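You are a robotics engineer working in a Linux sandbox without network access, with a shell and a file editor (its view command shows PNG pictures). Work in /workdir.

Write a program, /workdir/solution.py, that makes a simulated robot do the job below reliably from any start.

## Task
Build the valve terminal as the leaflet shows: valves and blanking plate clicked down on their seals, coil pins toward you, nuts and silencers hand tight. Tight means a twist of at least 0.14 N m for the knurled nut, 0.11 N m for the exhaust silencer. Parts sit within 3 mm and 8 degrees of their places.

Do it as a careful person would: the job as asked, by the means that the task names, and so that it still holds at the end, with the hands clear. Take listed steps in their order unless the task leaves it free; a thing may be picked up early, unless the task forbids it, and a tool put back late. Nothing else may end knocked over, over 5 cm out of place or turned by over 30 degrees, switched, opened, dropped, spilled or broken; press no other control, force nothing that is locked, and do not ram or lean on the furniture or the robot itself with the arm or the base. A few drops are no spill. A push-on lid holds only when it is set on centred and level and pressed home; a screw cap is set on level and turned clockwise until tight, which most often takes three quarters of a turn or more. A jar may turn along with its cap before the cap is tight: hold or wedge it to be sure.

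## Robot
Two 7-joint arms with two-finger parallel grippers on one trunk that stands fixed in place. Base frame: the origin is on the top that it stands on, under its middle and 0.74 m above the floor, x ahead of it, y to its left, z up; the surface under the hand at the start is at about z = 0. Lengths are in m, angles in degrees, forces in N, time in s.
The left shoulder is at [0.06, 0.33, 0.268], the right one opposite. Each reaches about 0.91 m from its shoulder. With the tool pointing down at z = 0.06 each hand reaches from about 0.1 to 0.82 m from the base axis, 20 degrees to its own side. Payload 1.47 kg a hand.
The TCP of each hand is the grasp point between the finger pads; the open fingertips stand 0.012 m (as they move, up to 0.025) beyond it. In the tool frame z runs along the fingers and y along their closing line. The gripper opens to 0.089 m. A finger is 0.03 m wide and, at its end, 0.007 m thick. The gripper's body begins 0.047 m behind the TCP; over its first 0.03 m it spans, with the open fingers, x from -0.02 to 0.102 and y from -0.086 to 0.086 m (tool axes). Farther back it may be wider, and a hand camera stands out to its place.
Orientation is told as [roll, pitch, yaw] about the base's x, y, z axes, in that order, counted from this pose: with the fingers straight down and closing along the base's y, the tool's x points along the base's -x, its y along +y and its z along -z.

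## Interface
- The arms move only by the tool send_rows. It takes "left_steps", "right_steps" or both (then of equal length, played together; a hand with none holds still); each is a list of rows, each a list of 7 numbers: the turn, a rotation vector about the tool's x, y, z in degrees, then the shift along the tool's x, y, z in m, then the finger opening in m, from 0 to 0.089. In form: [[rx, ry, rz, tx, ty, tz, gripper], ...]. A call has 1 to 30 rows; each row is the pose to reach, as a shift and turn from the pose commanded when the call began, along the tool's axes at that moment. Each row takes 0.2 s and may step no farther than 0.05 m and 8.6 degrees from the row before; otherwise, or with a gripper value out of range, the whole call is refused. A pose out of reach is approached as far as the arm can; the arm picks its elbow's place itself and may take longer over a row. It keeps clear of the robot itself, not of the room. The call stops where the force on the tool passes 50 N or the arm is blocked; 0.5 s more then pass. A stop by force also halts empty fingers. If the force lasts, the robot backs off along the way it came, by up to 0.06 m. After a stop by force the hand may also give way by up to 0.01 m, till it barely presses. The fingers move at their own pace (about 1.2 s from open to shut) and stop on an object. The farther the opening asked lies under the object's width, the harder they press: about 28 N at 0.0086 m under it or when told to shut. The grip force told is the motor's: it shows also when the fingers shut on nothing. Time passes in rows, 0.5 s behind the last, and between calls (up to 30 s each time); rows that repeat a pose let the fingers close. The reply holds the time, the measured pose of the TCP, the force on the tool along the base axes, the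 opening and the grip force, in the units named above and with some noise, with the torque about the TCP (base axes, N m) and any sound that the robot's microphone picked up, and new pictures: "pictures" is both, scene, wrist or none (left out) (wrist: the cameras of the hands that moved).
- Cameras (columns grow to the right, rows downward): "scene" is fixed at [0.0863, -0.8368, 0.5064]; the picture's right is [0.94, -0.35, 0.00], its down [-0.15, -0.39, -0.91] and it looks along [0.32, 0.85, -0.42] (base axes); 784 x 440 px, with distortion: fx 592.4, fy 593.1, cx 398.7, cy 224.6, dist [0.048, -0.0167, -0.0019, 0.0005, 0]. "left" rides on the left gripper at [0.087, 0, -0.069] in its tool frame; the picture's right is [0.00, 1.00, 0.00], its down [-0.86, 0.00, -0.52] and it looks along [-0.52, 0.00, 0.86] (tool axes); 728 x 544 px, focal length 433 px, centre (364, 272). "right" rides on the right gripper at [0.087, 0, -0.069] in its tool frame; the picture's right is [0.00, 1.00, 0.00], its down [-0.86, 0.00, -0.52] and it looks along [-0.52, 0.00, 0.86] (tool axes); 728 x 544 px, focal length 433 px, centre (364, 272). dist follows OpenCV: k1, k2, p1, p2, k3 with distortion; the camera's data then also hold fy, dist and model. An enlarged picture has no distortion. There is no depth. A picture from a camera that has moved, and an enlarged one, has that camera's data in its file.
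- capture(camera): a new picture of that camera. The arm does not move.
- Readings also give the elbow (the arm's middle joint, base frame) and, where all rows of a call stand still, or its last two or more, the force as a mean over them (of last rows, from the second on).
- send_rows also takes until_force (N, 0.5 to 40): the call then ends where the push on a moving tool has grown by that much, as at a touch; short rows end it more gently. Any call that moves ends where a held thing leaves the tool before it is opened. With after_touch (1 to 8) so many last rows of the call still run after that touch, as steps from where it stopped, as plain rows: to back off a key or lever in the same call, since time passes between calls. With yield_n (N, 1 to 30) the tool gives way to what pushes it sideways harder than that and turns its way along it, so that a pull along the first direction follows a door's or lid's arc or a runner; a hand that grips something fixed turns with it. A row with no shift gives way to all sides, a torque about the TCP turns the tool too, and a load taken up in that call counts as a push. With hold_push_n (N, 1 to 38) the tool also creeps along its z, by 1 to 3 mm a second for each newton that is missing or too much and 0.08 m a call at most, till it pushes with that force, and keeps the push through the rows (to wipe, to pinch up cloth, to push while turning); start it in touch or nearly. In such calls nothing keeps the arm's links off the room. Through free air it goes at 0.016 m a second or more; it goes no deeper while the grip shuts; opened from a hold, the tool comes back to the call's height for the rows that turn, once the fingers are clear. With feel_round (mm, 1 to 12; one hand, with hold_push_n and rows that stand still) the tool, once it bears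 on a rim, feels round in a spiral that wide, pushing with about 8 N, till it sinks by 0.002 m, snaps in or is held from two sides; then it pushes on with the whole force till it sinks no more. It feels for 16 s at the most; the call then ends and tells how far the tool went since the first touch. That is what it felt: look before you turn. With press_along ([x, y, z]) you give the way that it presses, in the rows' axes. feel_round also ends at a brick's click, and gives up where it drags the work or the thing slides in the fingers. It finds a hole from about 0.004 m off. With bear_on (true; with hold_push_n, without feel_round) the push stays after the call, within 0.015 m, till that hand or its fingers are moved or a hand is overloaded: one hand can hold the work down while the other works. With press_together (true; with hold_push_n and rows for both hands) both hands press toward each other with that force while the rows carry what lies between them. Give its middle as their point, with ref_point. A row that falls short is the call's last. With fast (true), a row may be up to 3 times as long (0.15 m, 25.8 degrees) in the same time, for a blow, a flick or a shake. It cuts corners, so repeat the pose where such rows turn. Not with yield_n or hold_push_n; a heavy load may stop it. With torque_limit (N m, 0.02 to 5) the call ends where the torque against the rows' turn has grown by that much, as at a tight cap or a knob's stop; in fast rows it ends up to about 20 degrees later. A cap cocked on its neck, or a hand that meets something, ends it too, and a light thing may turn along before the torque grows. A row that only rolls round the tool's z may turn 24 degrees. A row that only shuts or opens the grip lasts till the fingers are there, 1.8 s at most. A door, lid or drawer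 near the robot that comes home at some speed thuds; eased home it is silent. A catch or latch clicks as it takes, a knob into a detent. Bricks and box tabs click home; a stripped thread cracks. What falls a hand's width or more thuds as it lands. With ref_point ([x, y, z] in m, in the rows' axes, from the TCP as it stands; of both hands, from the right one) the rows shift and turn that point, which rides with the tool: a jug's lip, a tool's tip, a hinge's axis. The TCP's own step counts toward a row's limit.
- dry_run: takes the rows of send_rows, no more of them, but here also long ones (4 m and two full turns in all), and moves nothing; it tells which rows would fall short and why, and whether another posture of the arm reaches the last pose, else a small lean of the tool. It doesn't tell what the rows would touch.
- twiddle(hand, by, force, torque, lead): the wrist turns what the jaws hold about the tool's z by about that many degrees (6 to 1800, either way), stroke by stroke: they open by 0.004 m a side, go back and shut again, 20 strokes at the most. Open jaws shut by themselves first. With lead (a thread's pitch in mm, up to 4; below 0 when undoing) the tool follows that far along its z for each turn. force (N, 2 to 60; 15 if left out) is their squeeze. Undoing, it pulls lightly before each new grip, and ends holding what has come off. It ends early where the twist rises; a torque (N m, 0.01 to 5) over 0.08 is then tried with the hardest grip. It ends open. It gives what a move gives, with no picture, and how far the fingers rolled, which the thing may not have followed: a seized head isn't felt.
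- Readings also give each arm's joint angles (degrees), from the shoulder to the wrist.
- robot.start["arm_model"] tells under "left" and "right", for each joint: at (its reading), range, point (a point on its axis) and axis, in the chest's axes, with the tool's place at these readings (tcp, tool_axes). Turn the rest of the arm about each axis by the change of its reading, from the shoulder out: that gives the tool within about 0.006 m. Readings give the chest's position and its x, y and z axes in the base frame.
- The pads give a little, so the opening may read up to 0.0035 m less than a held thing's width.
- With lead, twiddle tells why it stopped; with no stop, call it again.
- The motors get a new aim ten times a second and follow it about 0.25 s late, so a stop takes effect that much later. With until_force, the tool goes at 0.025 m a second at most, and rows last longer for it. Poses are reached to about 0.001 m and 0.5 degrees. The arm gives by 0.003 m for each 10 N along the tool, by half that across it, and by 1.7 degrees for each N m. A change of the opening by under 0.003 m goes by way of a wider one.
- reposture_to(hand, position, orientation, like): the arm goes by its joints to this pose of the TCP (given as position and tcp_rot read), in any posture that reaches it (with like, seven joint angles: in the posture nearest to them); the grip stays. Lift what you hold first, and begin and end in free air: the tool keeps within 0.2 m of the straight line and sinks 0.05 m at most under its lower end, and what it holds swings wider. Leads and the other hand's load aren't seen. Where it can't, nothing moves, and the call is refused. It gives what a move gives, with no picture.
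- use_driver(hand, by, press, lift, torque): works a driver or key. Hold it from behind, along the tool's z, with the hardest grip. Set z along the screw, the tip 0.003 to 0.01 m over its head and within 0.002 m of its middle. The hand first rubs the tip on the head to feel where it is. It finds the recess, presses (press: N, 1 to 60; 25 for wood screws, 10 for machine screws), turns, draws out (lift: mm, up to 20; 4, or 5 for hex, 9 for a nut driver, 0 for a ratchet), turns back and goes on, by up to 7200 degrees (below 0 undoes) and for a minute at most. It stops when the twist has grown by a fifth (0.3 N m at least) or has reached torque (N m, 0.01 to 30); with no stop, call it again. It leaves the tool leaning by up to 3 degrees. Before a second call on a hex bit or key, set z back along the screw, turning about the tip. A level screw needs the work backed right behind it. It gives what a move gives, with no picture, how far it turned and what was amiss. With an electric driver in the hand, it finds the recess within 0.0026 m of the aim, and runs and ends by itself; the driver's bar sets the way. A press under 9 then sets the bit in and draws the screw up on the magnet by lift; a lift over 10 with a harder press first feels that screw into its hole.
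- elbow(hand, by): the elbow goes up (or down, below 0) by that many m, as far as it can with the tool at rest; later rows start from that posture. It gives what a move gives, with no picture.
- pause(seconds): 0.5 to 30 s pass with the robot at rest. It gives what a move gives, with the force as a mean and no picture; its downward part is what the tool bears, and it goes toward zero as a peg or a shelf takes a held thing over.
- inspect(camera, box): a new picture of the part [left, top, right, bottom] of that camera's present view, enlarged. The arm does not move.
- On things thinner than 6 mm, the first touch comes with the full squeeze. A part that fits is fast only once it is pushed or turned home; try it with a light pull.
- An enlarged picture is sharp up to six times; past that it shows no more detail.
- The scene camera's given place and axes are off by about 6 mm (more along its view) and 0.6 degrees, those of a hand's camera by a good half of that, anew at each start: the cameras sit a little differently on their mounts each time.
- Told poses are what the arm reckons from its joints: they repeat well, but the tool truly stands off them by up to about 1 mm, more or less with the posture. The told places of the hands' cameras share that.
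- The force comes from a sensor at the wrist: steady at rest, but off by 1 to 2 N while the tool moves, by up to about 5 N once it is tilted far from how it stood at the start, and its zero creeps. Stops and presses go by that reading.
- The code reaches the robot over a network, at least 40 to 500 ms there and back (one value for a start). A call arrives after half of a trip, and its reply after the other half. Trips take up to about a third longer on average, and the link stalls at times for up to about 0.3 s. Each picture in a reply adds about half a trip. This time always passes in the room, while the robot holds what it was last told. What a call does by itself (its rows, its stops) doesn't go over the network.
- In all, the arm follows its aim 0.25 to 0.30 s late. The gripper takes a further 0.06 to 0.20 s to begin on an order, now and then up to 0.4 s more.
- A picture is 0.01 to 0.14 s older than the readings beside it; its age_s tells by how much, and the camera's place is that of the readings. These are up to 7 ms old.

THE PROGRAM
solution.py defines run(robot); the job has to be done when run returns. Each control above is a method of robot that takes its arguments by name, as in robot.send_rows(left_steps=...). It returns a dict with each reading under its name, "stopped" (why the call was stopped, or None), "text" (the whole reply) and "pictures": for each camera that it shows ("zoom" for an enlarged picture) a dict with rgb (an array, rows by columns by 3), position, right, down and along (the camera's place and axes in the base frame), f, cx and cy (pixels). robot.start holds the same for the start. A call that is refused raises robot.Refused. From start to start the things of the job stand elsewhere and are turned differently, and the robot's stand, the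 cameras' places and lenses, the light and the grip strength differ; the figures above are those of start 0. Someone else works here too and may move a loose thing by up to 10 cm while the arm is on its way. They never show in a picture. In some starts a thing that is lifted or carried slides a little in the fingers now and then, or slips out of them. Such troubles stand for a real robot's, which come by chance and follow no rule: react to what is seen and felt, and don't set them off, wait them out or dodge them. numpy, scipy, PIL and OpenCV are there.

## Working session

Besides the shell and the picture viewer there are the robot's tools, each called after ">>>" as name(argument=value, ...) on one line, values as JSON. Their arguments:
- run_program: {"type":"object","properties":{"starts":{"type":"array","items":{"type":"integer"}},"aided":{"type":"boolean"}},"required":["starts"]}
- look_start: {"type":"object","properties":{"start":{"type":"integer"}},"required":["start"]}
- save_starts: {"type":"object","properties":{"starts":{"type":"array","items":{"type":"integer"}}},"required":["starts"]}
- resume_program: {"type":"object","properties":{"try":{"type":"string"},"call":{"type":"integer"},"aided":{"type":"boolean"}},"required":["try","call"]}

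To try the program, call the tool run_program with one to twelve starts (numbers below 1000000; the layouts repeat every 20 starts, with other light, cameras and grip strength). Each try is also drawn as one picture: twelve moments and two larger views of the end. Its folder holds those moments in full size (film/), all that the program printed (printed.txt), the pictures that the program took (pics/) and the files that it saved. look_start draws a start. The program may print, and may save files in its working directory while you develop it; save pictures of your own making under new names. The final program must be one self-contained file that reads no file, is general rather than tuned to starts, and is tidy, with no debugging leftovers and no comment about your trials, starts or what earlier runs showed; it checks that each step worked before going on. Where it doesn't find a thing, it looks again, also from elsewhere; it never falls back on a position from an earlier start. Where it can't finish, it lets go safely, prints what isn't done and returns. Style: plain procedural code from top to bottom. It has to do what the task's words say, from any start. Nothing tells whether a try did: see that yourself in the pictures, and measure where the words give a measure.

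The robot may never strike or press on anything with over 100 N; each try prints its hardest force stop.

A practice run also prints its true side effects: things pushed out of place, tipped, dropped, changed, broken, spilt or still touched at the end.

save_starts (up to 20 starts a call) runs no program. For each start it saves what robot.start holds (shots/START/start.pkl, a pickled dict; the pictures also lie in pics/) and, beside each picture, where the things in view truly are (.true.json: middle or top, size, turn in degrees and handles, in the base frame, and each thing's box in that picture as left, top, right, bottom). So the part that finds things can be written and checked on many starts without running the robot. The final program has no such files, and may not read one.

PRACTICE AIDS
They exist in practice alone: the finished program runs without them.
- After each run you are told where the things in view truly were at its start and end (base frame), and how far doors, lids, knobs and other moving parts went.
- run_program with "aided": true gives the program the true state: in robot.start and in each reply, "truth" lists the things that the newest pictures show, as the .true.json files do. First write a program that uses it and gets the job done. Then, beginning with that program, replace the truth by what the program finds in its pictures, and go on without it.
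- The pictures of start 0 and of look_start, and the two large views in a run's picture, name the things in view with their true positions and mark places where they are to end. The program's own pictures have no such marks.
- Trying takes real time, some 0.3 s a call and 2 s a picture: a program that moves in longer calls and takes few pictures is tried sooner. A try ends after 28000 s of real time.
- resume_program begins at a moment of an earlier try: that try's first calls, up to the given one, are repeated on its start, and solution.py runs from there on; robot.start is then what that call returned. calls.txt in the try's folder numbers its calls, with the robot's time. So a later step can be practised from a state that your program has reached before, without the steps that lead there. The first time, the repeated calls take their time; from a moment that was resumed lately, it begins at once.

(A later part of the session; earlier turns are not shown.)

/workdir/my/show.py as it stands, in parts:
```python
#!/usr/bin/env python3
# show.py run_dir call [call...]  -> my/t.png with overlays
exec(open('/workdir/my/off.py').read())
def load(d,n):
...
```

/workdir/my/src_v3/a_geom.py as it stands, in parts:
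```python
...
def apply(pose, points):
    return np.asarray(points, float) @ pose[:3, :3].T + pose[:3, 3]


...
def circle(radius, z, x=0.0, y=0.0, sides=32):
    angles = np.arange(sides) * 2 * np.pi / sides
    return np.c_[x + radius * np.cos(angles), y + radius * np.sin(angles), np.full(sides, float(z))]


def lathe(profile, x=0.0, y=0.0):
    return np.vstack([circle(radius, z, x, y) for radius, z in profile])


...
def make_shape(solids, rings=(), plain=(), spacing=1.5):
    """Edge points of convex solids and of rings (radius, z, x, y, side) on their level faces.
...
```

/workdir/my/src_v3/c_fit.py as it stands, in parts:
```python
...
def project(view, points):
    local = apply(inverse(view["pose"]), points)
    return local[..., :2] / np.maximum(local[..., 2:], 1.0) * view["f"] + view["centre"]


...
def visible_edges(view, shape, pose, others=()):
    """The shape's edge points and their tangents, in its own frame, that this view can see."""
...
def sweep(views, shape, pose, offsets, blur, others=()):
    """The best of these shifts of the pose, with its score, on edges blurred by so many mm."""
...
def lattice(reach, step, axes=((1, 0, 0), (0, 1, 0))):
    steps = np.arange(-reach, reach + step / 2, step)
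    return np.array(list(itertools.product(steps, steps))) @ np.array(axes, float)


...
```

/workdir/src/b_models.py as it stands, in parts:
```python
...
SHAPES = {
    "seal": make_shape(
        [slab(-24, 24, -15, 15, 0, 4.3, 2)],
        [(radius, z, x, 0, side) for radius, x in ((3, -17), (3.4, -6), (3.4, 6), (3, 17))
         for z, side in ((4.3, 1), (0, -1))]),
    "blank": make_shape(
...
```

```bash
cd /workdir; cat > my/slips.py <<'E'
import re,glob,sys
import numpy as np
for f in sorted(sum([glob.glob(f'runs/{a}_*/notes.txt') for a in sys.argv[1:]],[])):
    kind=None;last=None;L=open(f).read().split('\n')
    for i,l in enumerate(L):
        if '=====' in l: kind=l.split()[3]
        m=re.match(r'#(\d+) held (\S+) (\S+) change \[(.*?)\] \[(.*?)\] \[(.*?)\]',l)
        if m:
            ch=np.array(m[4].split(),float);g=np.array(m[6].split(),float)
            if len(g)>1 and np.linalg.norm(ch)>1.0:
                nxt=next((x for x in L[i:] if 'lowered' in x),'')
                print(f[5:16],kind,'#'+m[1],m[2],'ch',m[4],'|',m[5],'| prev %.2f same %.2f best %.2f'%(last,g[0],g[1:].max()/.9),nxt[:40])
            last=g.max()
E
python3 my/slips.py 013 015 024
```

```text
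013_start20 blank #140 0.90 ch -1.9 0.04 1.9 | 0.05 -0.13 0.05 | prev 0.39 same 0.37 best 0.42 #147 lowered [-0.23 0.10 3.1] [-1.3 0.80
013_start21 valve #234 0.82 ch 3.5 0.09 -0.60 | -0.07 4.9 0.01 | prev 0.48 same 0.44 best 0.49 #237 lowered [1.3 -0.78 0.56] [-0.50 0.8
013_start22 seal #44 0.80 ch 0.01 -2.0 0.01 | -0.00 0.03 1.9 | prev 0.24 same 0.51 best 0.38 #49 lowered [0.98 0.45 -1.9] [1.3 2.7 1.
013_start22 seal #63 0.71 ch 0.01 -1.9 0.02 | 0.01 0.11 -0.51 | prev 0.33 same 0.57 best 0.48 #70 lowered [2.1 0.24 4.3] [3.4 0.70 -0.
013_start22 seal #86 0.73 ch -0.40 -2.0 0.00 | 0.02 -0.05 -0.84 | prev 0.37 same 0.54 best 0.46 #93 lowered [0.66 0.19 8.1] [0.70 0.10 0
013_start22 seal #115 0.77 ch 0.18 -2.2 0.02 | 0.01 0.15 -0.61 | prev 0.39 same 0.47 best 0.42 #122 lowered [0.69 -0.34 4.7] [0.20 0.30
013_start22 seal #117 0.94 ch -3.5 -0.10 3.3 | -0.02 -0.26 0.61 | prev 0.47 same 0.50 best 0.59 #122 lowered [0.69 -0.34 4.7] [0.20 0.30
013_start22 seal #144 0.81 ch 0.12 -1.9 0.02 | 0.01 0.15 -0.70 | prev 0.40 same 0.51 best 0.46 #153 lowered [0.51 -0.04 7.9] [1.7 -0.10
013_start26 coil #261 0.97 ch 0.57 0.05 2.9 | 0.03 -1.5 -0.02 | prev 0.66 same 0.39 best 0.68 #270 lowered [2.4 0.36 0.63] [2.2 -0.50 
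013_start26 silencer #523 0.99 ch -3.0 0.03 3.4 | 0.01 -1.1 -0.00 | prev 0.49 same 0.43 best 0.51 #526 lowered [1.8 -1.3 7.4] [0.00 -0.40 
013_start31 valve #251 0.84 ch 4.8 0.35 -6.5 | 0.06 12.7 0.45 | prev 0.57 same 0.28 best 0.58 #254 lowered [0.05 0.84 -0.13] [-0.80 -0
013_start35 coil #381 0.89 ch 1.6 0.04 -0.76 | -0.05 2.6 -0.03 | prev 0.50 same 0.59 best 0.68 #384 lowered [1.4 -0.57 1.2] [0.70 0.40 
013_start35 silencer #628 0.83 ch 6.2 -0.20 -1.1 | 0.08 5.5 0.00 | prev 0.49 same 0.51 best 0.61 #633 lowered [0.97 -0.30 11.3] [-0.30 0.
013_start35 silencer #644 0.79 ch -3.6 0.08 0.72 | 0.19 -4.5 -0.01 | prev 0.47 same 0.39 best 0.46 #649 lowered [0.62 0.34 10.6] [0.00 1.1 
015_start32 blank #159 0.85 ch -1.8 0.23 1.6 | -0.02 -0.27 0.11 | prev 0.38 same 0.43 best 0.49 #164 lowered [-0.55 0.74 -0.75] [1.1 0.5
015_start32 silencer #472 0.98 ch -3.7 -0.27 2.4 | 0.13 -1.0 0.00 | prev 0.47 same 0.49 best 0.56 #481 lowered [-0.45 -0.03 8.2] [0.00 0.3
015_start33 valve #215 0.88 ch 0.45 0.17 5.8 | 0.02 0.65 -0.42 | prev 0.59 same 0.30 best 0.64 #222 lowered [-0.85 -0.07 4.9] [0.00 -0.
015_start33 coil #269 0.88 ch 1.5 0.01 0.04 | 0.00 -0.07 0.28 | prev 0.67 same 0.65 best 0.68 #272 lowered [0.41 0.12 2.2] [2.0 -0.30 
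015_start33 silencer #507 0.90 ch -2.7 0.15 2.2 | 0.07 -0.76 -0.00 | prev 0.44 same 0.46 best 0.51 #510 lowered [-0.77 -1.2 7.4] [-0.10 0.5
015_start33 silencer #532 0.95 ch -3.1 -0.07 2.5 | 0.05 -0.43 -0.00 | prev 0.47 same 0.42 best 0.49 #539 lowered [-0.56 -1.1 2.7] [0.40 -0.1
015_start37 valve #202 0.84 ch -1.1 -0.04 -0.07 | -0.00 0.21 -0.04 | prev 0.61 same 0.60 best 0.60 #205 lowered [0.82 0.86 0.09] [0.80 -0.2
015_start37 valve #242 0.81 ch -0.21 0.10 6.9 | 0.14 0.88 -0.06 | prev 0.56 same 0.23 best 0.49 #245 lowered [-0.18 0.11 1.0] [1.2 -0.70
015_start37 coil #343 0.99 ch 1.0 0.11 5.7 | 0.01 6.4 -0.35 | prev 0.73 same 0.31 best 0.72 #348 lowered [-0.21 0.67 -2.0] [0.20 0.5
015_start37 nut #402 0.96 ch 3.3 -0.13 -0.80 | 0.02 -1.9 -0.00 | prev 0.67 same 0.42 best 0.64 #409 lowered [0.03 0.67 8.8] [-0.60 0.00
015_start40 blank #166 0.89 ch -1.3 0.50 1.1 | 0.04 -0.70 -0.02 | prev 0.43 same 0.36 best 0.40 #169 lowered [0.44 2.0 3.5] [-0.40 0.60 
015_start40 valve #208 0.90 ch 3.7 -0.18 2.7 | 0.09 0.15 0.35 | prev 0.51 same 0.22 best 0.57 #211 lowered [0.60 1.1 0.42] [0.10 -0.40
015_start40 valve #261 0.75 ch 3.2 -0.01 3.7 | 0.00 0.72 -0.26 | prev 0.48 same 0.20 best 0.54 #264 lowered [0.96 0.46 0.62] [0.30 0.00
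015_start40 coil #359 0.90 ch -0.05 -0.17 1.1 | -0.02 2.9 0.21 | prev 0.58 same 0.58 best 0.67 #362 lowered [1.5 0.39 0.20] [0.50 0.20 
015_start40 coil #375 0.96 ch 0.13 0.04 3.6 | -0.05 1.9 -0.35 | prev 0.67 same 0.45 best 0.67 #378 lowered [0.26 0.08 -2.6] [-0.10 0.3
015_start41 silencer #520 0.77 ch 7.1 -0.14 -2.8 | 0.08 4.8 0.00 | prev 0.46 same 0.45 best 0.54 #523 lowered [0.79 -0.82 13.4] [0.10 0.3
015_start41 silencer #527 0.90 ch -11.7 0.25 5.7 | 0.07 -6.4 -0.00 | prev 0.47 same 0.43 best 0.49 #530 lowered [0.46 -0.02 7.9] [-0.10 0.1
015_start41 silencer #641 0.85 ch 6.2 -0.07 -1.3 | 0.09 5.4 0.00 | prev 0.52 same 0.52 best 0.59 #648 lowered [0.96 0.05 7.8] [-0.90 0.10
015_start41 silencer #643 0.97 ch -9.7 0.27 3.9 | 0.01 -6.3 -0.00 | prev 0.53 same 0.52 best 0.58 #648 lowered [0.96 0.05 7.8] [-0.90 0.10
015_start42 valve #226 0.62 ch -0.76 0.41 2.8 | -0.02 -17.9 -2.4 | prev 0.26 same 0.26 best 0.38 #229 lowered [0.42 0.49 14.5] [-1.2 0.30
015_start45 silencer #482 0.91 ch -1.2 0.10 2.3 | 0.01 -0.51 0.00 | prev 0.57 same 0.56 best 0.62 #483 lowered [-0.87 -0.10 -1.6] [0.90 0.
015_start49 blank #143 0.93 ch -1.9 -0.48 2.0 | -0.01 0.20 0.06 | prev 0.37 same 0.39 best 0.46 #146 lowered [0.43 1.8 2.9] [-0.50 -0.10
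015_start49 silencer #485 0.83 ch 7.2 0.18 -2.5 | 0.07 5.2 0.00 | prev 0.45 same 0.47 best 0.53 #488 lowered [0.80 0.35 12.3] [0.70 -0.5
015_start49 silencer #560 0.95 ch -2.9 -0.34 3.0 | -0.01 -0.30 0.00 | prev 0.45 same 0.52 best 0.59 #563 lowered [1.6 0.98 -2.2] [-0.90 -0.8
024_start44 blank #185 0.97 ch -1.9 0.08 2.1 | 0.14 -0.24 -0.05 | prev 0.48 same 0.51 best 0.59 #186 lowered [-0.00 0.98 -1.3] [-0.10 0.
024_start44 blank #202 0.82 ch -2.3 -0.04 2.1 | 0.01 -0.53 0.12 | prev 0.44 same 0.37 best 0.42 #253 lowered [0.62 0.13 -0.31] [-0.10 -0
024_start44 valve #289 0.88 ch -0.10 0.01 3.0 | -0.05 0.84 -0.10 | prev 0.60 same 0.50 best 0.64 #296 lowered [0.19 -0.50 1.6] [-1.0 -2.3
024_start44 silencer #947 0.74 ch 6.2 0.07 0.64 | -0.03 11.1 -0.00 | prev 0.40 same 0.43 best 0.51 #952 lowered [0.59 -0.53 7.5] [0.10 -0.4
024_start44 silencer #949 0.91 ch -10.3 -0.44 2.0 | 0.17 -12.2 -0.02 | prev 0.46 same 0.38 best 0.48 #952 lowered [0.59 -0.53 7.5] [0.10 -0.4
024_start47 valve #224 0.86 ch -0.49 0.17 6.0 | 0.09 0.15 -0.05 | prev 0.63 same 0.26 best 0.54 #227 lowered [0.10 -0.06 3.8] [0.10 0.90
024_start47 valve #260 0.86 ch -0.52 0.13 5.8 | -0.09 -0.11 0.07 | prev 0.58 same 0.19 best 0.54 #263 lowered [0.15 -0.66 2.0] [0.80 1.3 
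024_start47 coil #310 0.91 ch 2.2 0.02 0.05 | -0.00 0.09 0.03 | prev 0.68 same 0.69 best 0.71 #317 lowered [0.12 0.03 -1.4] [-0.10 0.7
024_start48 silencer #607 0.83 ch 7.1 0.21 -2.3 | -0.03 5.4 -0.00 | prev 0.47 same 0.48 best 0.54 #614 lowered [0.02 1.1 12.5] [-0.10 0.20
024_start50 silencer #658 0.74 ch 7.0 -0.28 0.93 | 0.16 12.5 0.02 | prev 0.42 same 0.44 best 0.49 #665 lowered [1.2 -1.5 1.4] [-0.30 0.60 
024_start50 silencer #660 0.85 ch -11.9 -0.35 2.5 | 0.18 -13.6 -0.02 | prev 0.44 same 0.40 best 0.49 #665 lowered [1.2 -1.5 1.4] [-0.30 0.60 
024_start54 silencer #632 0.89 ch 6.6 0.31 -1.8 | -0.10 5.6 -0.01 | prev 0.45 same 0.45 best 0.50 #637 lowered [1.0 -0.47 11.9] [-0.40 -0.
024_start54 silencer #689 0.89 ch -2.6 0.13 1.8 | -0.03 -0.60 0.00 | prev 0.46 same 0.45 best 0.50 #698 lowered [0.72 -0.29 8.9] [-0.10 -0.
024_start54 silencer #733 0.96 ch -3.9 0.06 2.6 | -0.14 -0.75 -0.00 | prev 0.44 same 0.46 best 0.51 #740 lowered [0.74 -0.61 8.0] [1.1 1.0 -
024_start56 blank #153 0.92 ch -2.2 0.24 5.2 | 0.01 -0.78 -0.29 | prev 0.47 same 0.31 best 0.46 #165 lowered [0.69 2.1 2.5] [-0.70 1.3 0
024_start56 silencer #643 0.76 ch 8.3 -0.01 -3.3 | 0.10 5.7 0.01 | prev 0.44 same 0.44 best 0.50 #648 lowered [1.6 -0.44 2.0] [2.0 -0.80 
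024_start56 silencer #645 0.96 ch -11.8 0.23 6.1 | 0.09 -6.1 -0.00 | prev 0.45 same 0.44 best 0.49 #648 lowered [1.6 -0.44 2.0] [2.0 -0.80 
024_start58 silencer #662 0.68 ch 10.0 0.04 -0.63 | -0.08 14.8 -0.01 | prev 0.44 same 0.43 best 0.48 #669 lowered [0.58 -0.81 11.6] [-0.10 -0
024_start58 silencer #664 0.72 ch -5.0 0.01 -0.47 | -0.02 -10.2 0.00 | prev 0.43 same 0.39 best 0.44 #669 lowered [0.58 -0.81 11.6] [-0.10 -0
024_start58 silencer #716 0.94 ch -4.3 -0.23 3.1 | 0.16 -0.64 0.00 | prev 0.43 same 0.43 best 0.53 #721 lowered [0.20 0.62 2.1] [-0.60 -0.2
```

```bash
cd /workdir; cat my/off.py | head -40; cat src/c_fit.py
```

```text
import glob,json,pickle,time,sys,os
for f in sorted(glob.glob('/workdir/src/[a-z]_*.py')): exec(compile(open(f).read(),f,'exec'))
exec(open('/workdir/my/dbg.py').read())
note=lambda *a:print(*map(fmt,a))
np.set_printoptions(precision=2,suppress=True,linewidth=170)
FM=np.ones((544,728),np.uint8)
for s in(0,1):
    P=np.array([(0,500),(40,490),(135,340),(190,340),(215,430),(170,544),(0,544)]);P[:,0]=728-P[:,0] if s else P[:,0];cv2.fillPoly(FM,[P],0)
def loadv(f):
    p=json.load(open(f[:-4]+'.json'));T=np.eye(4);T[:3,:3]=Rotation.from_matrix(np.array([p['right'],p['down'],p['along']]).T).as_matrix();T[:3,3]=np.array(p['position'])*1000
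    rgb=cv2.imread(f)[:,:,::-1].copy()
    return dict(rgb=rgb,bytes=rgb.tobytes(),pose=T,told=T,f=p['f'],centre=np.array([p['cx'],p['cy']])-.5,open=FM>0,name=f,hand='left' if 'left' in f else 'right')
def draw(im,v,shape,pose,col=(0,0,255),others=()):
    for u in project(v,apply(pose,visible_edges(v,shape,pose,others)[0])): im[int(round(u[1])),int(round(u[0]))]=col
STARTS=[1,2,3,5,6,9,10,12,13,15,17,19]
def survey_views(s): return [loadv(f) for f in sorted(glob.glob(f'/workdir/runs/007_start{s}/pics/*.png'))[3:]]
KIND={'seal plate':'seal','switching valve':'valve','blanking plate':'blank','solenoid coil':'coil','knurled nut':'nut','exhaust silencer':'silencer'}
def truth_pose(t):
    k=KIND[t['name']];c=np.array(t['centre'])*1000
    z={'seal':10.3}.get(k,0)
    P=shift(c[0],c[1],z)@turn(z=t.get('yaw',0)+90)
    return P@shift(3) if k=='coil' else P
def truth_of(s):
    L=pickle.load(open(f'/workdir/runs/007_start{s}/log.pkl','rb'));out=[]
    for tr in L[1]+[json.load(open(f)) for f in glob.glob(f'/workdir/shots/{s}/**/*.true.json',recursive=True)]:
        for t in (tr['things'] if isinstance(tr,dict) else tr):
            if t['name'] in KIND:
                P=truth_pose(t)
                if not any(k==KIND[t['name']] and apart(P,Q)<3 for k,Q in out): out.append((KIND[t['name']],P))
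    return out
CAL=pickle.load(open('/workdir/my/cal.pkl','rb'))
def cal_views(s):
    V=survey_views(s)
    for v in V: v['pose']=v['told']@CAL[s,v['hand']][0]
    for h in('left','right'):
        W=[v for v in V if v['hand']==h];t=bench_tint(W,CAL[s,h][1])
        for v in W: v['tint']=t
    return V
# ---------------------------------------------------------------- pictures and edges

def project(view, points):
    local = apply(inverse(view["pose"]), points)
    return local[..., :2] / np.maximum(local[..., 2:], 1.0) * view["f"] + view["centre"]


def on_level(view, pixels, z):
    """Where the rays through these pixels meet the level plane at height z."""
    flat = (np.asarray(pixels, float) - view["centre"]) / view["f"]
    rays = np.concatenate([flat, np.ones_like(flat[..., :1])], -1) @ view["pose"][:3, :3].T
    eye = view["pose"][:3, 3]
    return eye + rays * (z - eye[2]) / np.minimum(rays[..., 2:], -0.05)


def pixels_per_mm(view, point):
    return view["f"] / max(20.0, apply(inverse(view["pose"]), point)[2])


def in_picture(view, pixels, margin=3):
    rows, columns = view["rgb"].shape[:2]
    return ((pixels > margin) & (pixels < [columns - 1 - margin, rows - 1 - margin])).all(-1)


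def in_sight(view, pixels):
    """Which pixels are in the picture and not behind the fingers."""
    keep = in_picture(view, pixels)
    keep[keep] = view["open"][tuple(np.round(pixels[keep]).astype(int).T[::-1])]
    return keep


def sample(image, pixels):
    return cv2.remap(image, pixels.astype(np.float32), None, cv2.INTER_LINEAR, borderMode=cv2.BORDER_REPLICATE)


@functools.lru_cache(maxsize=10)
def gradients(picture, shape, blur):
    """Column and row gradients of the log brightness and of two colour ratios, from a picture's bytes."""
    red, green, blue = cv2.split(np.log(np.frombuffer(picture, np.uint8).reshape(shape) + np.float32(20)))
    mix = cv2.merge([(red + green + blue) / 3, 2.5 * (green - (red + blue) / 2), 0.7 * (red - blue)])
    mix = cv2.GaussianBlur(mix, (0, 0), blur)
    return [cv2.Sobel(mix, cv2.CV_32F, dx, 1 - dx, scale=blur * 2.5 / 8) for dx in (1, 0)]


def edge_strength(view, blur, pixels, normals):
    """How big a step the picture has across these normals, less the step along the edge."""
    blur = max(1.0, round(blur * 2) / 2)
    by_column, by_row = (sample(g, pixels) for g in gradients(view["bytes"], view["rgb"].shape, blur))
    nx, ny = normals[..., :1].astype(np.float32), normals[..., 1:].astype(np.float32)
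    across = np.linalg.norm(by_column * nx + by_row * ny, axis=-1)
    along = np.linalg.norm(by_column * ny - by_row * nx, axis=-1)
    return np.maximum(across - 1.2 * along, 0)


def hidden(points, eye, bodies):
    """Which points are inside or behind one of the convex bodies, given by their planes."""
    rays = unit(eye - points)
    covered = np.zeros(len(points), bool)
    for planes in bodies:
        height = points @ planes[:, :3].T + planes[:, 3] - 0.02
        rate = rays @ planes[:, :3].T + 1e-9
        enter = np.where(rate < 0, -height / rate, 0.5).max(1)
        leave = np.where(rate > 0, -height / rate, 1e4).min(1)
        covered |= leave > np.maximum(enter, 0.5) + 0.5
    return covered


def outline_mask(view, things, margin):
    """The pixels that these things cover, widened by a margin in mm."""
    mask = np.zeros(view["open"].shape, np.uint8)
    for shape, pose in things:
        for corners in shape["solids"]:
            points = apply(pose, corners)
            if apply(inverse(view["pose"]), points)[:, 2].min() > 10:
                hull = cv2.convexHull(np.round(project(view, points)).astype(np.int32))
                cv2.fillConvexPoly(mask, hull, 1)
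                cv2.polylines(mask, [hull], True, 1, max(1, round(2 * margin * pixels_per_mm(view, points.mean(0)))))
    return mask > 0


def visible_edges(view, shape, pose, others=()):
    """The shape's edge points and their tangents, in its own frame, that this view can see."""
    edges = shape["edges"]
    eye = view["pose"][:3, 3]
    local_eye = apply(inverse(pose), eye)
    rays = unit(local_eye - edges[:, :3])
    one, other = (edges[:, 6:9] * rays).sum(1), (edges[:, 9:12] * rays).sum(1)
    edges = edges[((one > 0) != (other > 0)) | ((np.minimum(one, other) > 0.12) & (edges[:, 12] > 0))]
    edges = edges[~hidden(edges[:, :3] + 0.1 * (edges[:, 6:9] + edges[:, 9:12]), local_eye, shape["planes"])]
    points = apply(pose, edges[:, :3])
    keep = in_sight(view, project(view, points))
    for other_shape, other_pose in others:
        back = inverse(other_pose)
        keep[keep] = ~hidden(apply(back, points[keep]), apply(back, eye), other_shape["planes"])
    return edges[keep, :3], edges[keep, 3:6]


def project_edges(view, points, tangents):
    pixels = project(view, points)
    along = unit(project(view, points + 0.1 * tangents) - pixels)
    return pixels, np.stack([along[..., 1], -along[..., 0]], -1)


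def match_edges(view, points, tangents, reach):
    """For each edge point the picture's edge within reach (mm): its place, normal and weight."""
    scale = pixels_per_mm(view, points.mean(0))
    pixels, normals = project_edges(view, points, tangents)
    span = max(2.5, reach * scale)
    steps = np.linspace(-span, span, 31)
    line = pixels[:, None] + steps[:, None] * normals[:, None]
    strength = edge_strength(view, scale * 0.2, line, normals[:, None])
    before, middle, after = strength[:, :-2], strength[:, 1:-1], strength[:, 2:]
    merit = (middle >= before) * (middle > after) * middle / (middle + 0.12)
    best = (merit * np.exp(-(steps[1:-1] / span) ** 2)).argmax(1)
    pick = np.arange(len(points)), best
    bend = before[pick] - 2 * middle[pick] + after[pick]
    fine = np.clip(0.5 * (before[pick] - after[pick]) / np.minimum(bend, -1e-6), -0.5, 0.5)
    offset = steps[best + 1] + fine * (steps[1] - steps[0])
    return pixels + offset[:, None] * normals, normals / scale, merit[pick] * (middle[pick] > 0.03)


def moved(pose, pivot, change):
    """The pose after a shift and a turn, told in the pivot's frame."""
    return pivot @ shift(*change[:3]) @ turn(*change[3:]) @ inverse(pivot) @ pose


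def refine(views, shape, pose, freedom, reaches=(2.5, 1.5, 0.8), others=(), axes=None):
    """Pull the shape onto the edges in the views. Gives the pose and the share of edges that fit.

    freedom tells how far it may be off: three shifts and three turns, along the axes given.
    """
    pivot = np.eye(4) if axes is None else axes.copy()
    pivot[:3, 3] = apply(pose, shape["corners"].mean(0))
    change, share = np.zeros(6), 0.0
    for reach in reaches:
        now = moved(pose, pivot, change * freedom)
        matches = []
        for view in views:
            points, tangents = visible_edges(view, shape, now, others)
            if len(points) >= 15:
                found = match_edges(view, apply(now, points), tangents @ now[:3, :3].T, reach)
                matches.append((view, points, *found))
        if not matches:
            return pose, 0.0
        weights = np.concatenate([match[4] for match in matches])
        grain = np.concatenate([np.linalg.norm(match[3], axis=1) for match in matches])

        def gaps(trial):
            at = moved(pose, pivot, trial * freedom)
            return np.concatenate([((project(view, apply(at, points)) - places) * normals).sum(1)
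                                   for view, points, places, normals, _ in matches])

        for _ in range(3):
            gap = gaps(change)
            slopes = np.stack([(gaps(change + 0.01 * step) - gap) / 0.01 for step in np.eye(6)], 1)
            trust = 3 * weights / (1 + (gap / np.maximum(0.3 * reach, 0.5 * grain)) ** 2)
            change -= np.linalg.solve(slopes.T * trust @ slopes + np.eye(6), slopes.T * trust @ gap + change)
        share = np.mean((weights > 0) & (np.abs(gaps(change)) < np.maximum(0.6, grain)))
    return moved(pose, pivot, change * freedom), share


def sweep(views, shape, pose, offsets, blur, others=()):
    """The best of these shifts of the pose, with its score, on edges blurred by so many mm."""
    scores, count = np.zeros(len(offsets)), 10
    for view in views:
        points, tangents = visible_edges(view, shape, pose, others)
        if len(points) >= 15:
            thin = slice(None, None, len(points) // 150 + 1)
            points, tangents = apply(pose, points[thin]), tangents[thin] @ pose[:3, :3].T
            strength = edge_strength(view, blur * pixels_per_mm(view, pose[:3, 3]),
                                     *project_edges(view, points + offsets[:, None], tangents))
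            scores += (strength / (strength + 0.12)).sum(1)
            count += len(points)
    return scores.max() / count, shift(*offsets[scores.argmax()]) @ pose


def lattice(reach, step, axes=((1, 0, 0), (0, 1, 0))):
    steps = np.arange(-reach, reach + step / 2, step)
    return np.array(list(itertools.product(steps, steps))) @ np.array(axes, float)


def from_above(view, image, z, corner, size, step):
    """The image laid out on the level plane at height z: rows run along x, columns along y."""
    xs, ys = np.meshgrid(*(corner[i] + np.arange(0, size[i], step) for i in (0, 1)), indexing="ij")
    pixels = project(view, np.stack([xs, ys, np.full_like(xs, z)], -1))
    return cv2.remap(image, pixels.astype(np.float32), None, cv2.INTER_LINEAR)
```

```bash
cd /workdir; cat > my/heldviews.py <<'E'
import re
__name__='x'
exec(open('/workdir/my/show.py').read())
def held_views(kind,runs):
    """(run, pick call, first carry call)"""
    out=[]
    for f in sorted(sum([glob.glob(f'runs/{a}_*/notes.txt') for a in runs],[])):
        k=None;pick=None
        for l in open(f):
            if '=====' in l: k=l.split()[3]
            if ' plan ' in l: direct='direct' in l
            m=re.match(r'#(\d+) held (\S+) (\S+) change \[(.*?)\] \[(.*?)\] \[(.*?)\]',l)
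            if m and k==kind and direct:
                if len(m[6].split())==1: pick=int(m[1]);out.append([os.path.dirname(f),pick])
                else: out[-1].append(int(m[1]))
    return [o for o in out if len(o)>2]
def held_of(v,kind):
    return [p for p in v['cell']['parts'] if p['kind']==kind and 'held' in p and not p['mounted']][-1]['held']
E
cat > my/t10.py <<'E'
exec(open('/workdir/my/heldviews.py').read())
kind=sys.argv[1]
H=held_views(kind,['024']);ims=[]
for h in H[::max(1,len(H)//6)][:6]:
    v1=load(h[0],h[2]);held=held_of(v1,kind);col=[]
    for v in (load(h[0],h[1]),v1):
        P=v['tool']@held;Z=3 if kind=='silencer' else 2
        c=project(v,apply(P,SHAPES[kind]['corners'].mean(0))).astype(int);w,hh=(45,90) if kind=='silencer' else (110,80)
        x0,y0=c[0]-w,c[1]-hh+(15 if kind=='silencer' else 0)
        im=cv2.resize((255*(v['rgb'][y0:y0+2*hh,x0:x0+2*w,::-1]/255)**.6).astype(np.uint8),None,fx=Z,fy=Z,interpolation=cv2.INTER_CUBIC)
        for u in project(v,apply(P,visible_edges(dict(v,open=np.ones_like(v['open'])),SHAPES[kind],P,[v['fingers']])[0])):
            q=((u-(x0,y0)+.5)*Z-.5).round().astype(int);cv2.circle(im,tuple(map(int,q)),1,(0,255,0),-1)
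        cv2.putText(im,h[0][-7:]+' %d'%h[1],(2,12),0,.45,(0,255,255));col.append(im)
    ims.append(np.vstack(col))
cv2.imwrite('my/t.png',np.hstack(ims) if kind=='silencer' else np.vstack([np.hstack(ims[:3]),np.hstack(ims[3:6])]))
E
python3 my/t10.py silencer
```

```text
(no output)
```

View /workdir/my/t.png

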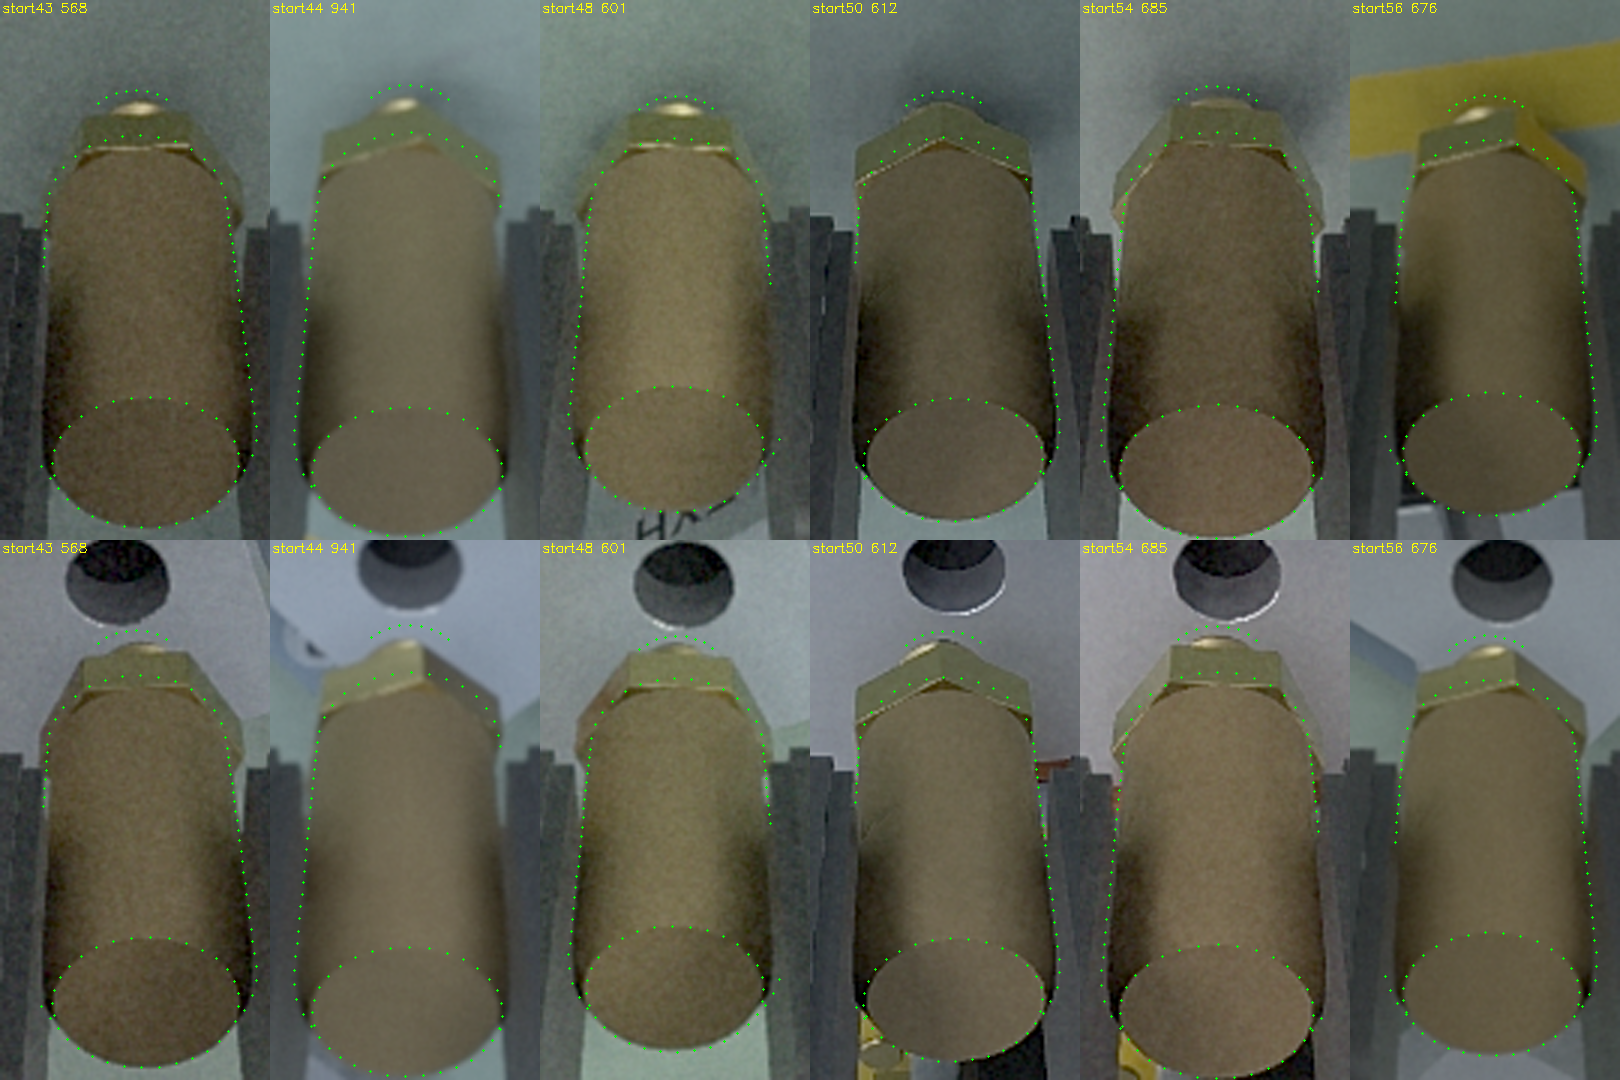

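```bash
cd /workdir; sed -n '60,138p' src/a_geom.py; cat > my/t11.py <<'E'
exec(open('/workdir/my/heldviews.py').read())
gradients=functools.lru_cache(maxsize=200)(gradients.__wrapped__)
kind='silencer'
H=held_views(kind,['024','015']);D=[]
for h in H[::2]:
    v1=load(h[0],h[2]);held=held_of(v1,kind)
    for v in (load(h[0],h[1]),v1): D.append((dict(v,open=np.ones_like(v['open']),cell=None),v['tool']@held))
print(len(D))
def shape(p):
    R,zb,Rb,zs,Rt,rt,zt=p
    return make_shape([lathe([(Rb,zb),(R,zs),(Rt,52)]),lathe([(rt-1.3,0),(rt,zt),(rt,10)])],plain=[lathe([(11,10),(11,16)])])
def score(p):
    s=shape(p)
    return np.mean([sweep([v],s,P,lattice(1,.25,v['tool'][:3,:2].T),0.4,[v['fingers']])[0] for v,P in D])
p=np.array([9.8,16,9.8,49,8,6.3,1.5]);best=score(p);print(best)
for it in range(2):
  for i,st in enumerate([.15,.5,.2,.7,.15,.3,.5]):
    r=[(score(p+k*st*np.eye(7)[i]),k) for k in (-2,-1,0,1,2)]
    p=p+max(r)[1]*st*np.eye(7)[i];print(i,np.array(r)[:,0]*100,p,flush=True)
E
python3 my/t11.py
```

```text
def angle_between(a, b):
    return np.degrees(np.arccos(np.clip((np.trace(a[:3, :3].T @ b[:3, :3]) - 1) / 2, -1, 1)))


def first(pair):
    return pair[0]


def apart(a, b):
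    """Distance between two poses as seen from above."""
    return np.linalg.norm(a[:2, 3] - b[:2, 3])


# ---------------------------------------------------------------- shapes

def slab(x0, x1, y0, y1, z0, z1, cut=0.0):
    """Corners of a box whose upright edges are cut off."""
    outline = {(x, y) for x in (x0, x1) for y in (y0 + cut, y1 - cut)}
    outline |= {(x, y) for x in (x0 + cut, x1 - cut) for y in (y0, y1)}
    return np.array([(x, y, z) for x, y in sorted(outline) for z in (z0, z1)], float)


def circle(radius, z, x=0.0, y=0.0, sides=32):
    angles = np.arange(sides) * 2 * np.pi / sides
    return np.c_[x + radius * np.cos(angles), y + radius * np.sin(angles), np.full(sides, float(z))]


def lathe(profile, x=0.0, y=0.0):
    return np.vstack([circle(radius, z, x, y) for radius, z in profile])


def planes_of(corners):
    return np.unique(np.round(ConvexHull(corners).equations, 5) + 0.0, axis=0)


def skin_of(corners):
    """Points all over a convex solid, the closer the smaller it is."""
    spacing = 2.5 + np.ptp(corners, axis=0).mean() / 25
    points = [corners]
    for a, b, c in corners[ConvexHull(corners).simplices]:
        steps = np.linspace(0, 1, int(max(np.linalg.norm([b - a, c - a, c - b], axis=1)) / spacing) + 2)
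        s, t = (grid.reshape(-1, 1) for grid in np.meshgrid(steps, steps))
        points.append((a + s * (b - a) + t * (c - a))[(s + t)[:, 0] < 1.001])
    points = np.vstack(points)
    return points[np.unique(np.round(points / spacing), axis=0, return_index=True)[1]]


def make_shape(solids, rings=(), plain=(), spacing=1.5):
    """Edge points of convex solids and of rings (radius, z, x, y, side) on their level faces.

    Plain solids take up room and hide edges, but their own edges aren't looked for.
    """
    rows = []
    for corners in solids:
        hull = ConvexHull(corners)
        for i, k in itertools.product(range(len(hull.simplices)), range(3)):
            j = hull.neighbors[i, k]
            one, other = hull.equations[i, :3], hull.equations[j, :3]
            if j > i and one @ other < 0.9999:
                a, b = corners[np.delete(hull.simplices[i], k)]
                count = max(1, round(np.linalg.norm(b - a) / spacing))
                for t in (np.arange(count) + 0.5) / count:
                    rows.append([*(a + t * (b - a)), *unit(b - a), *one, *other, one @ other < 0.6])
    for radius, z, x, y, side in rings:
        for p in circle(radius, z, x, y, max(16, round(radius * 6))):
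            rows.append([*p, (y - p[1]) / radius, (p[0] - x) / radius, 0, 0, 0, side, 0, 0, side, 1])
    bodies = list(solids) + list(plain)
    return {"edges": np.array(rows, float), "solids": bodies, "corners": np.vstack(bodies),
            "planes": [planes_of(corners) for corners in bodies], "skin": np.vstack([skin_of(c) for c in bodies])}


def gap_to(shape, pose, points):
    """How far the points are outside the shape at least; below zero inside."""
    local = apply(inverse(pose), points)
    return np.min([(local @ planes[:, :3].T + planes[:, 3]).max(-1) for planes in shape["planes"]], axis=0)


36
0.4217147531098031
0 [44.46 43.29 42.17 41.22 40.02] [ 9.5 16.   9.8 49.   8.   6.3  1.5]
1 [46.31 43.92 44.46 44.89 44.94] [ 9.5 15.   9.8 49.   8.   6.3  1.5]
2 [47.38 47.19 46.31 45.49 45.32] [ 9.5 15.   9.4 49.   8.   6.3  1.5]
3 [46.74 46.73 47.38 47.07 45.52] [ 9.5 15.   9.4 49.   8.   6.3  1.5]
4 [46.71 47.35 47.38 46.1  43.87] [ 9.5 15.   9.4 49.   8.   6.3  1.5]
5 [49.62 48.59 47.38 46.67 46.18] [ 9.5 15.   9.4 49.   8.   5.7  1.5]
6 [47.49 48.6  49.62 50.19 50.08] [ 9.5 15.   9.4 49.   8.   5.7  2. ]
0 [49.98 50.49 50.19 48.96 47.44] [ 9.35 15.    9.4  49.    8.    5.7   2.  ]
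1 [50.56 50.33 50.49 47.9  48.49] [ 9.35 14.    9.4  49.    8.    5.7   2.  ]
2 [48.62 49.76 50.56 50.65 50.04] [ 9.35 14.    9.6  49.    8.    5.7   2.  ]
3 [50.1  50.13 50.65 50.72 50.86] [ 9.35 14.    9.6  50.4   8.    5.7   2.  ]
4 [51.58 50.91 50.86 48.46 46.22] [ 9.35 14.    9.6  50.4   7.7   5.7   2.  ]
5 [51.26 51.65 51.58 50.94 49.92] [ 9.35 14.    9.6  50.4   7.7   5.4   2.  ]
6 [50.88 51.48 51.65 51.41 51.4 ] [ 9.35 14.    9.6  50.4   7.7   5.4   2.  ]
```

```bash
cd /workdir; python3 - <<'E'
s=open('my/t11.py').read()
i=s.index('def shape(p)');j=s.index('def score')
s=s[:i]+'''def shape(p):
    R,z1,z0,Rh,zs,Rt,rt,zt=p
    return make_shape([lathe([(R,z1-1),(R,zs),(Rt,52)]),lathe([(Rh,z0),(Rh,z1)]),lathe([(rt-1.3,0),(rt,zt),(rt,z0)])])
'''+s[j:]
s=s.replace('[9.8,16,9.8,49,8,6.3,1.5]','[9.5,18,12,10,49,7.9,5.8,2]').replace('[.15,.5,.2,.7,.15,.3,.5]','[.1,.5,.5,.15,.7,.1,.2,.5]').replace('eye(7)','eye(8)').replace('range(2)','range(1)')
open('my/t11.py','w').write(s)
E
python3 my/t11.py; python3 my/t10.py blank
```

```text
36
0.46012959324040303
0 [46.5  46.7  46.01 44.93 43.95] [ 9.4 18.  12.  10.  49.   7.9  5.8  2. ]
1 [46.67 46.86 46.7  46.82 47.23] [ 9.4 19.  12.  10.  49.   7.9  5.8  2. ]
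2 [48.16 47.8  47.23 46.53 45.75] [ 9.4 19.  11.  10.  49.   7.9  5.8  2. ]
3 [47.01 47.89 48.16 48.41 48.24] [ 9.4  19.   11.   10.15 49.    7.9   5.8   2.  ]
4 [48.09 47.98 48.41 48.53 47.87] [ 9.4  19.   11.   10.15 49.7   7.9   5.8   2.  ]
5 [48.34 48.55 48.53 48.25 47.7 ] [ 9.4  19.   11.   10.15 49.7   7.8   5.8   2.  ]
6 [49.23 48.89 48.55 47.95 47.28] [ 9.4  19.   11.   10.15 49.7   7.8   5.4   2.  ]
7 [47.97 48.71 49.23 49.47 49.28] [ 9.4  19.   11.   10.15 49.7   7.8   5.4   2.5 ]
```

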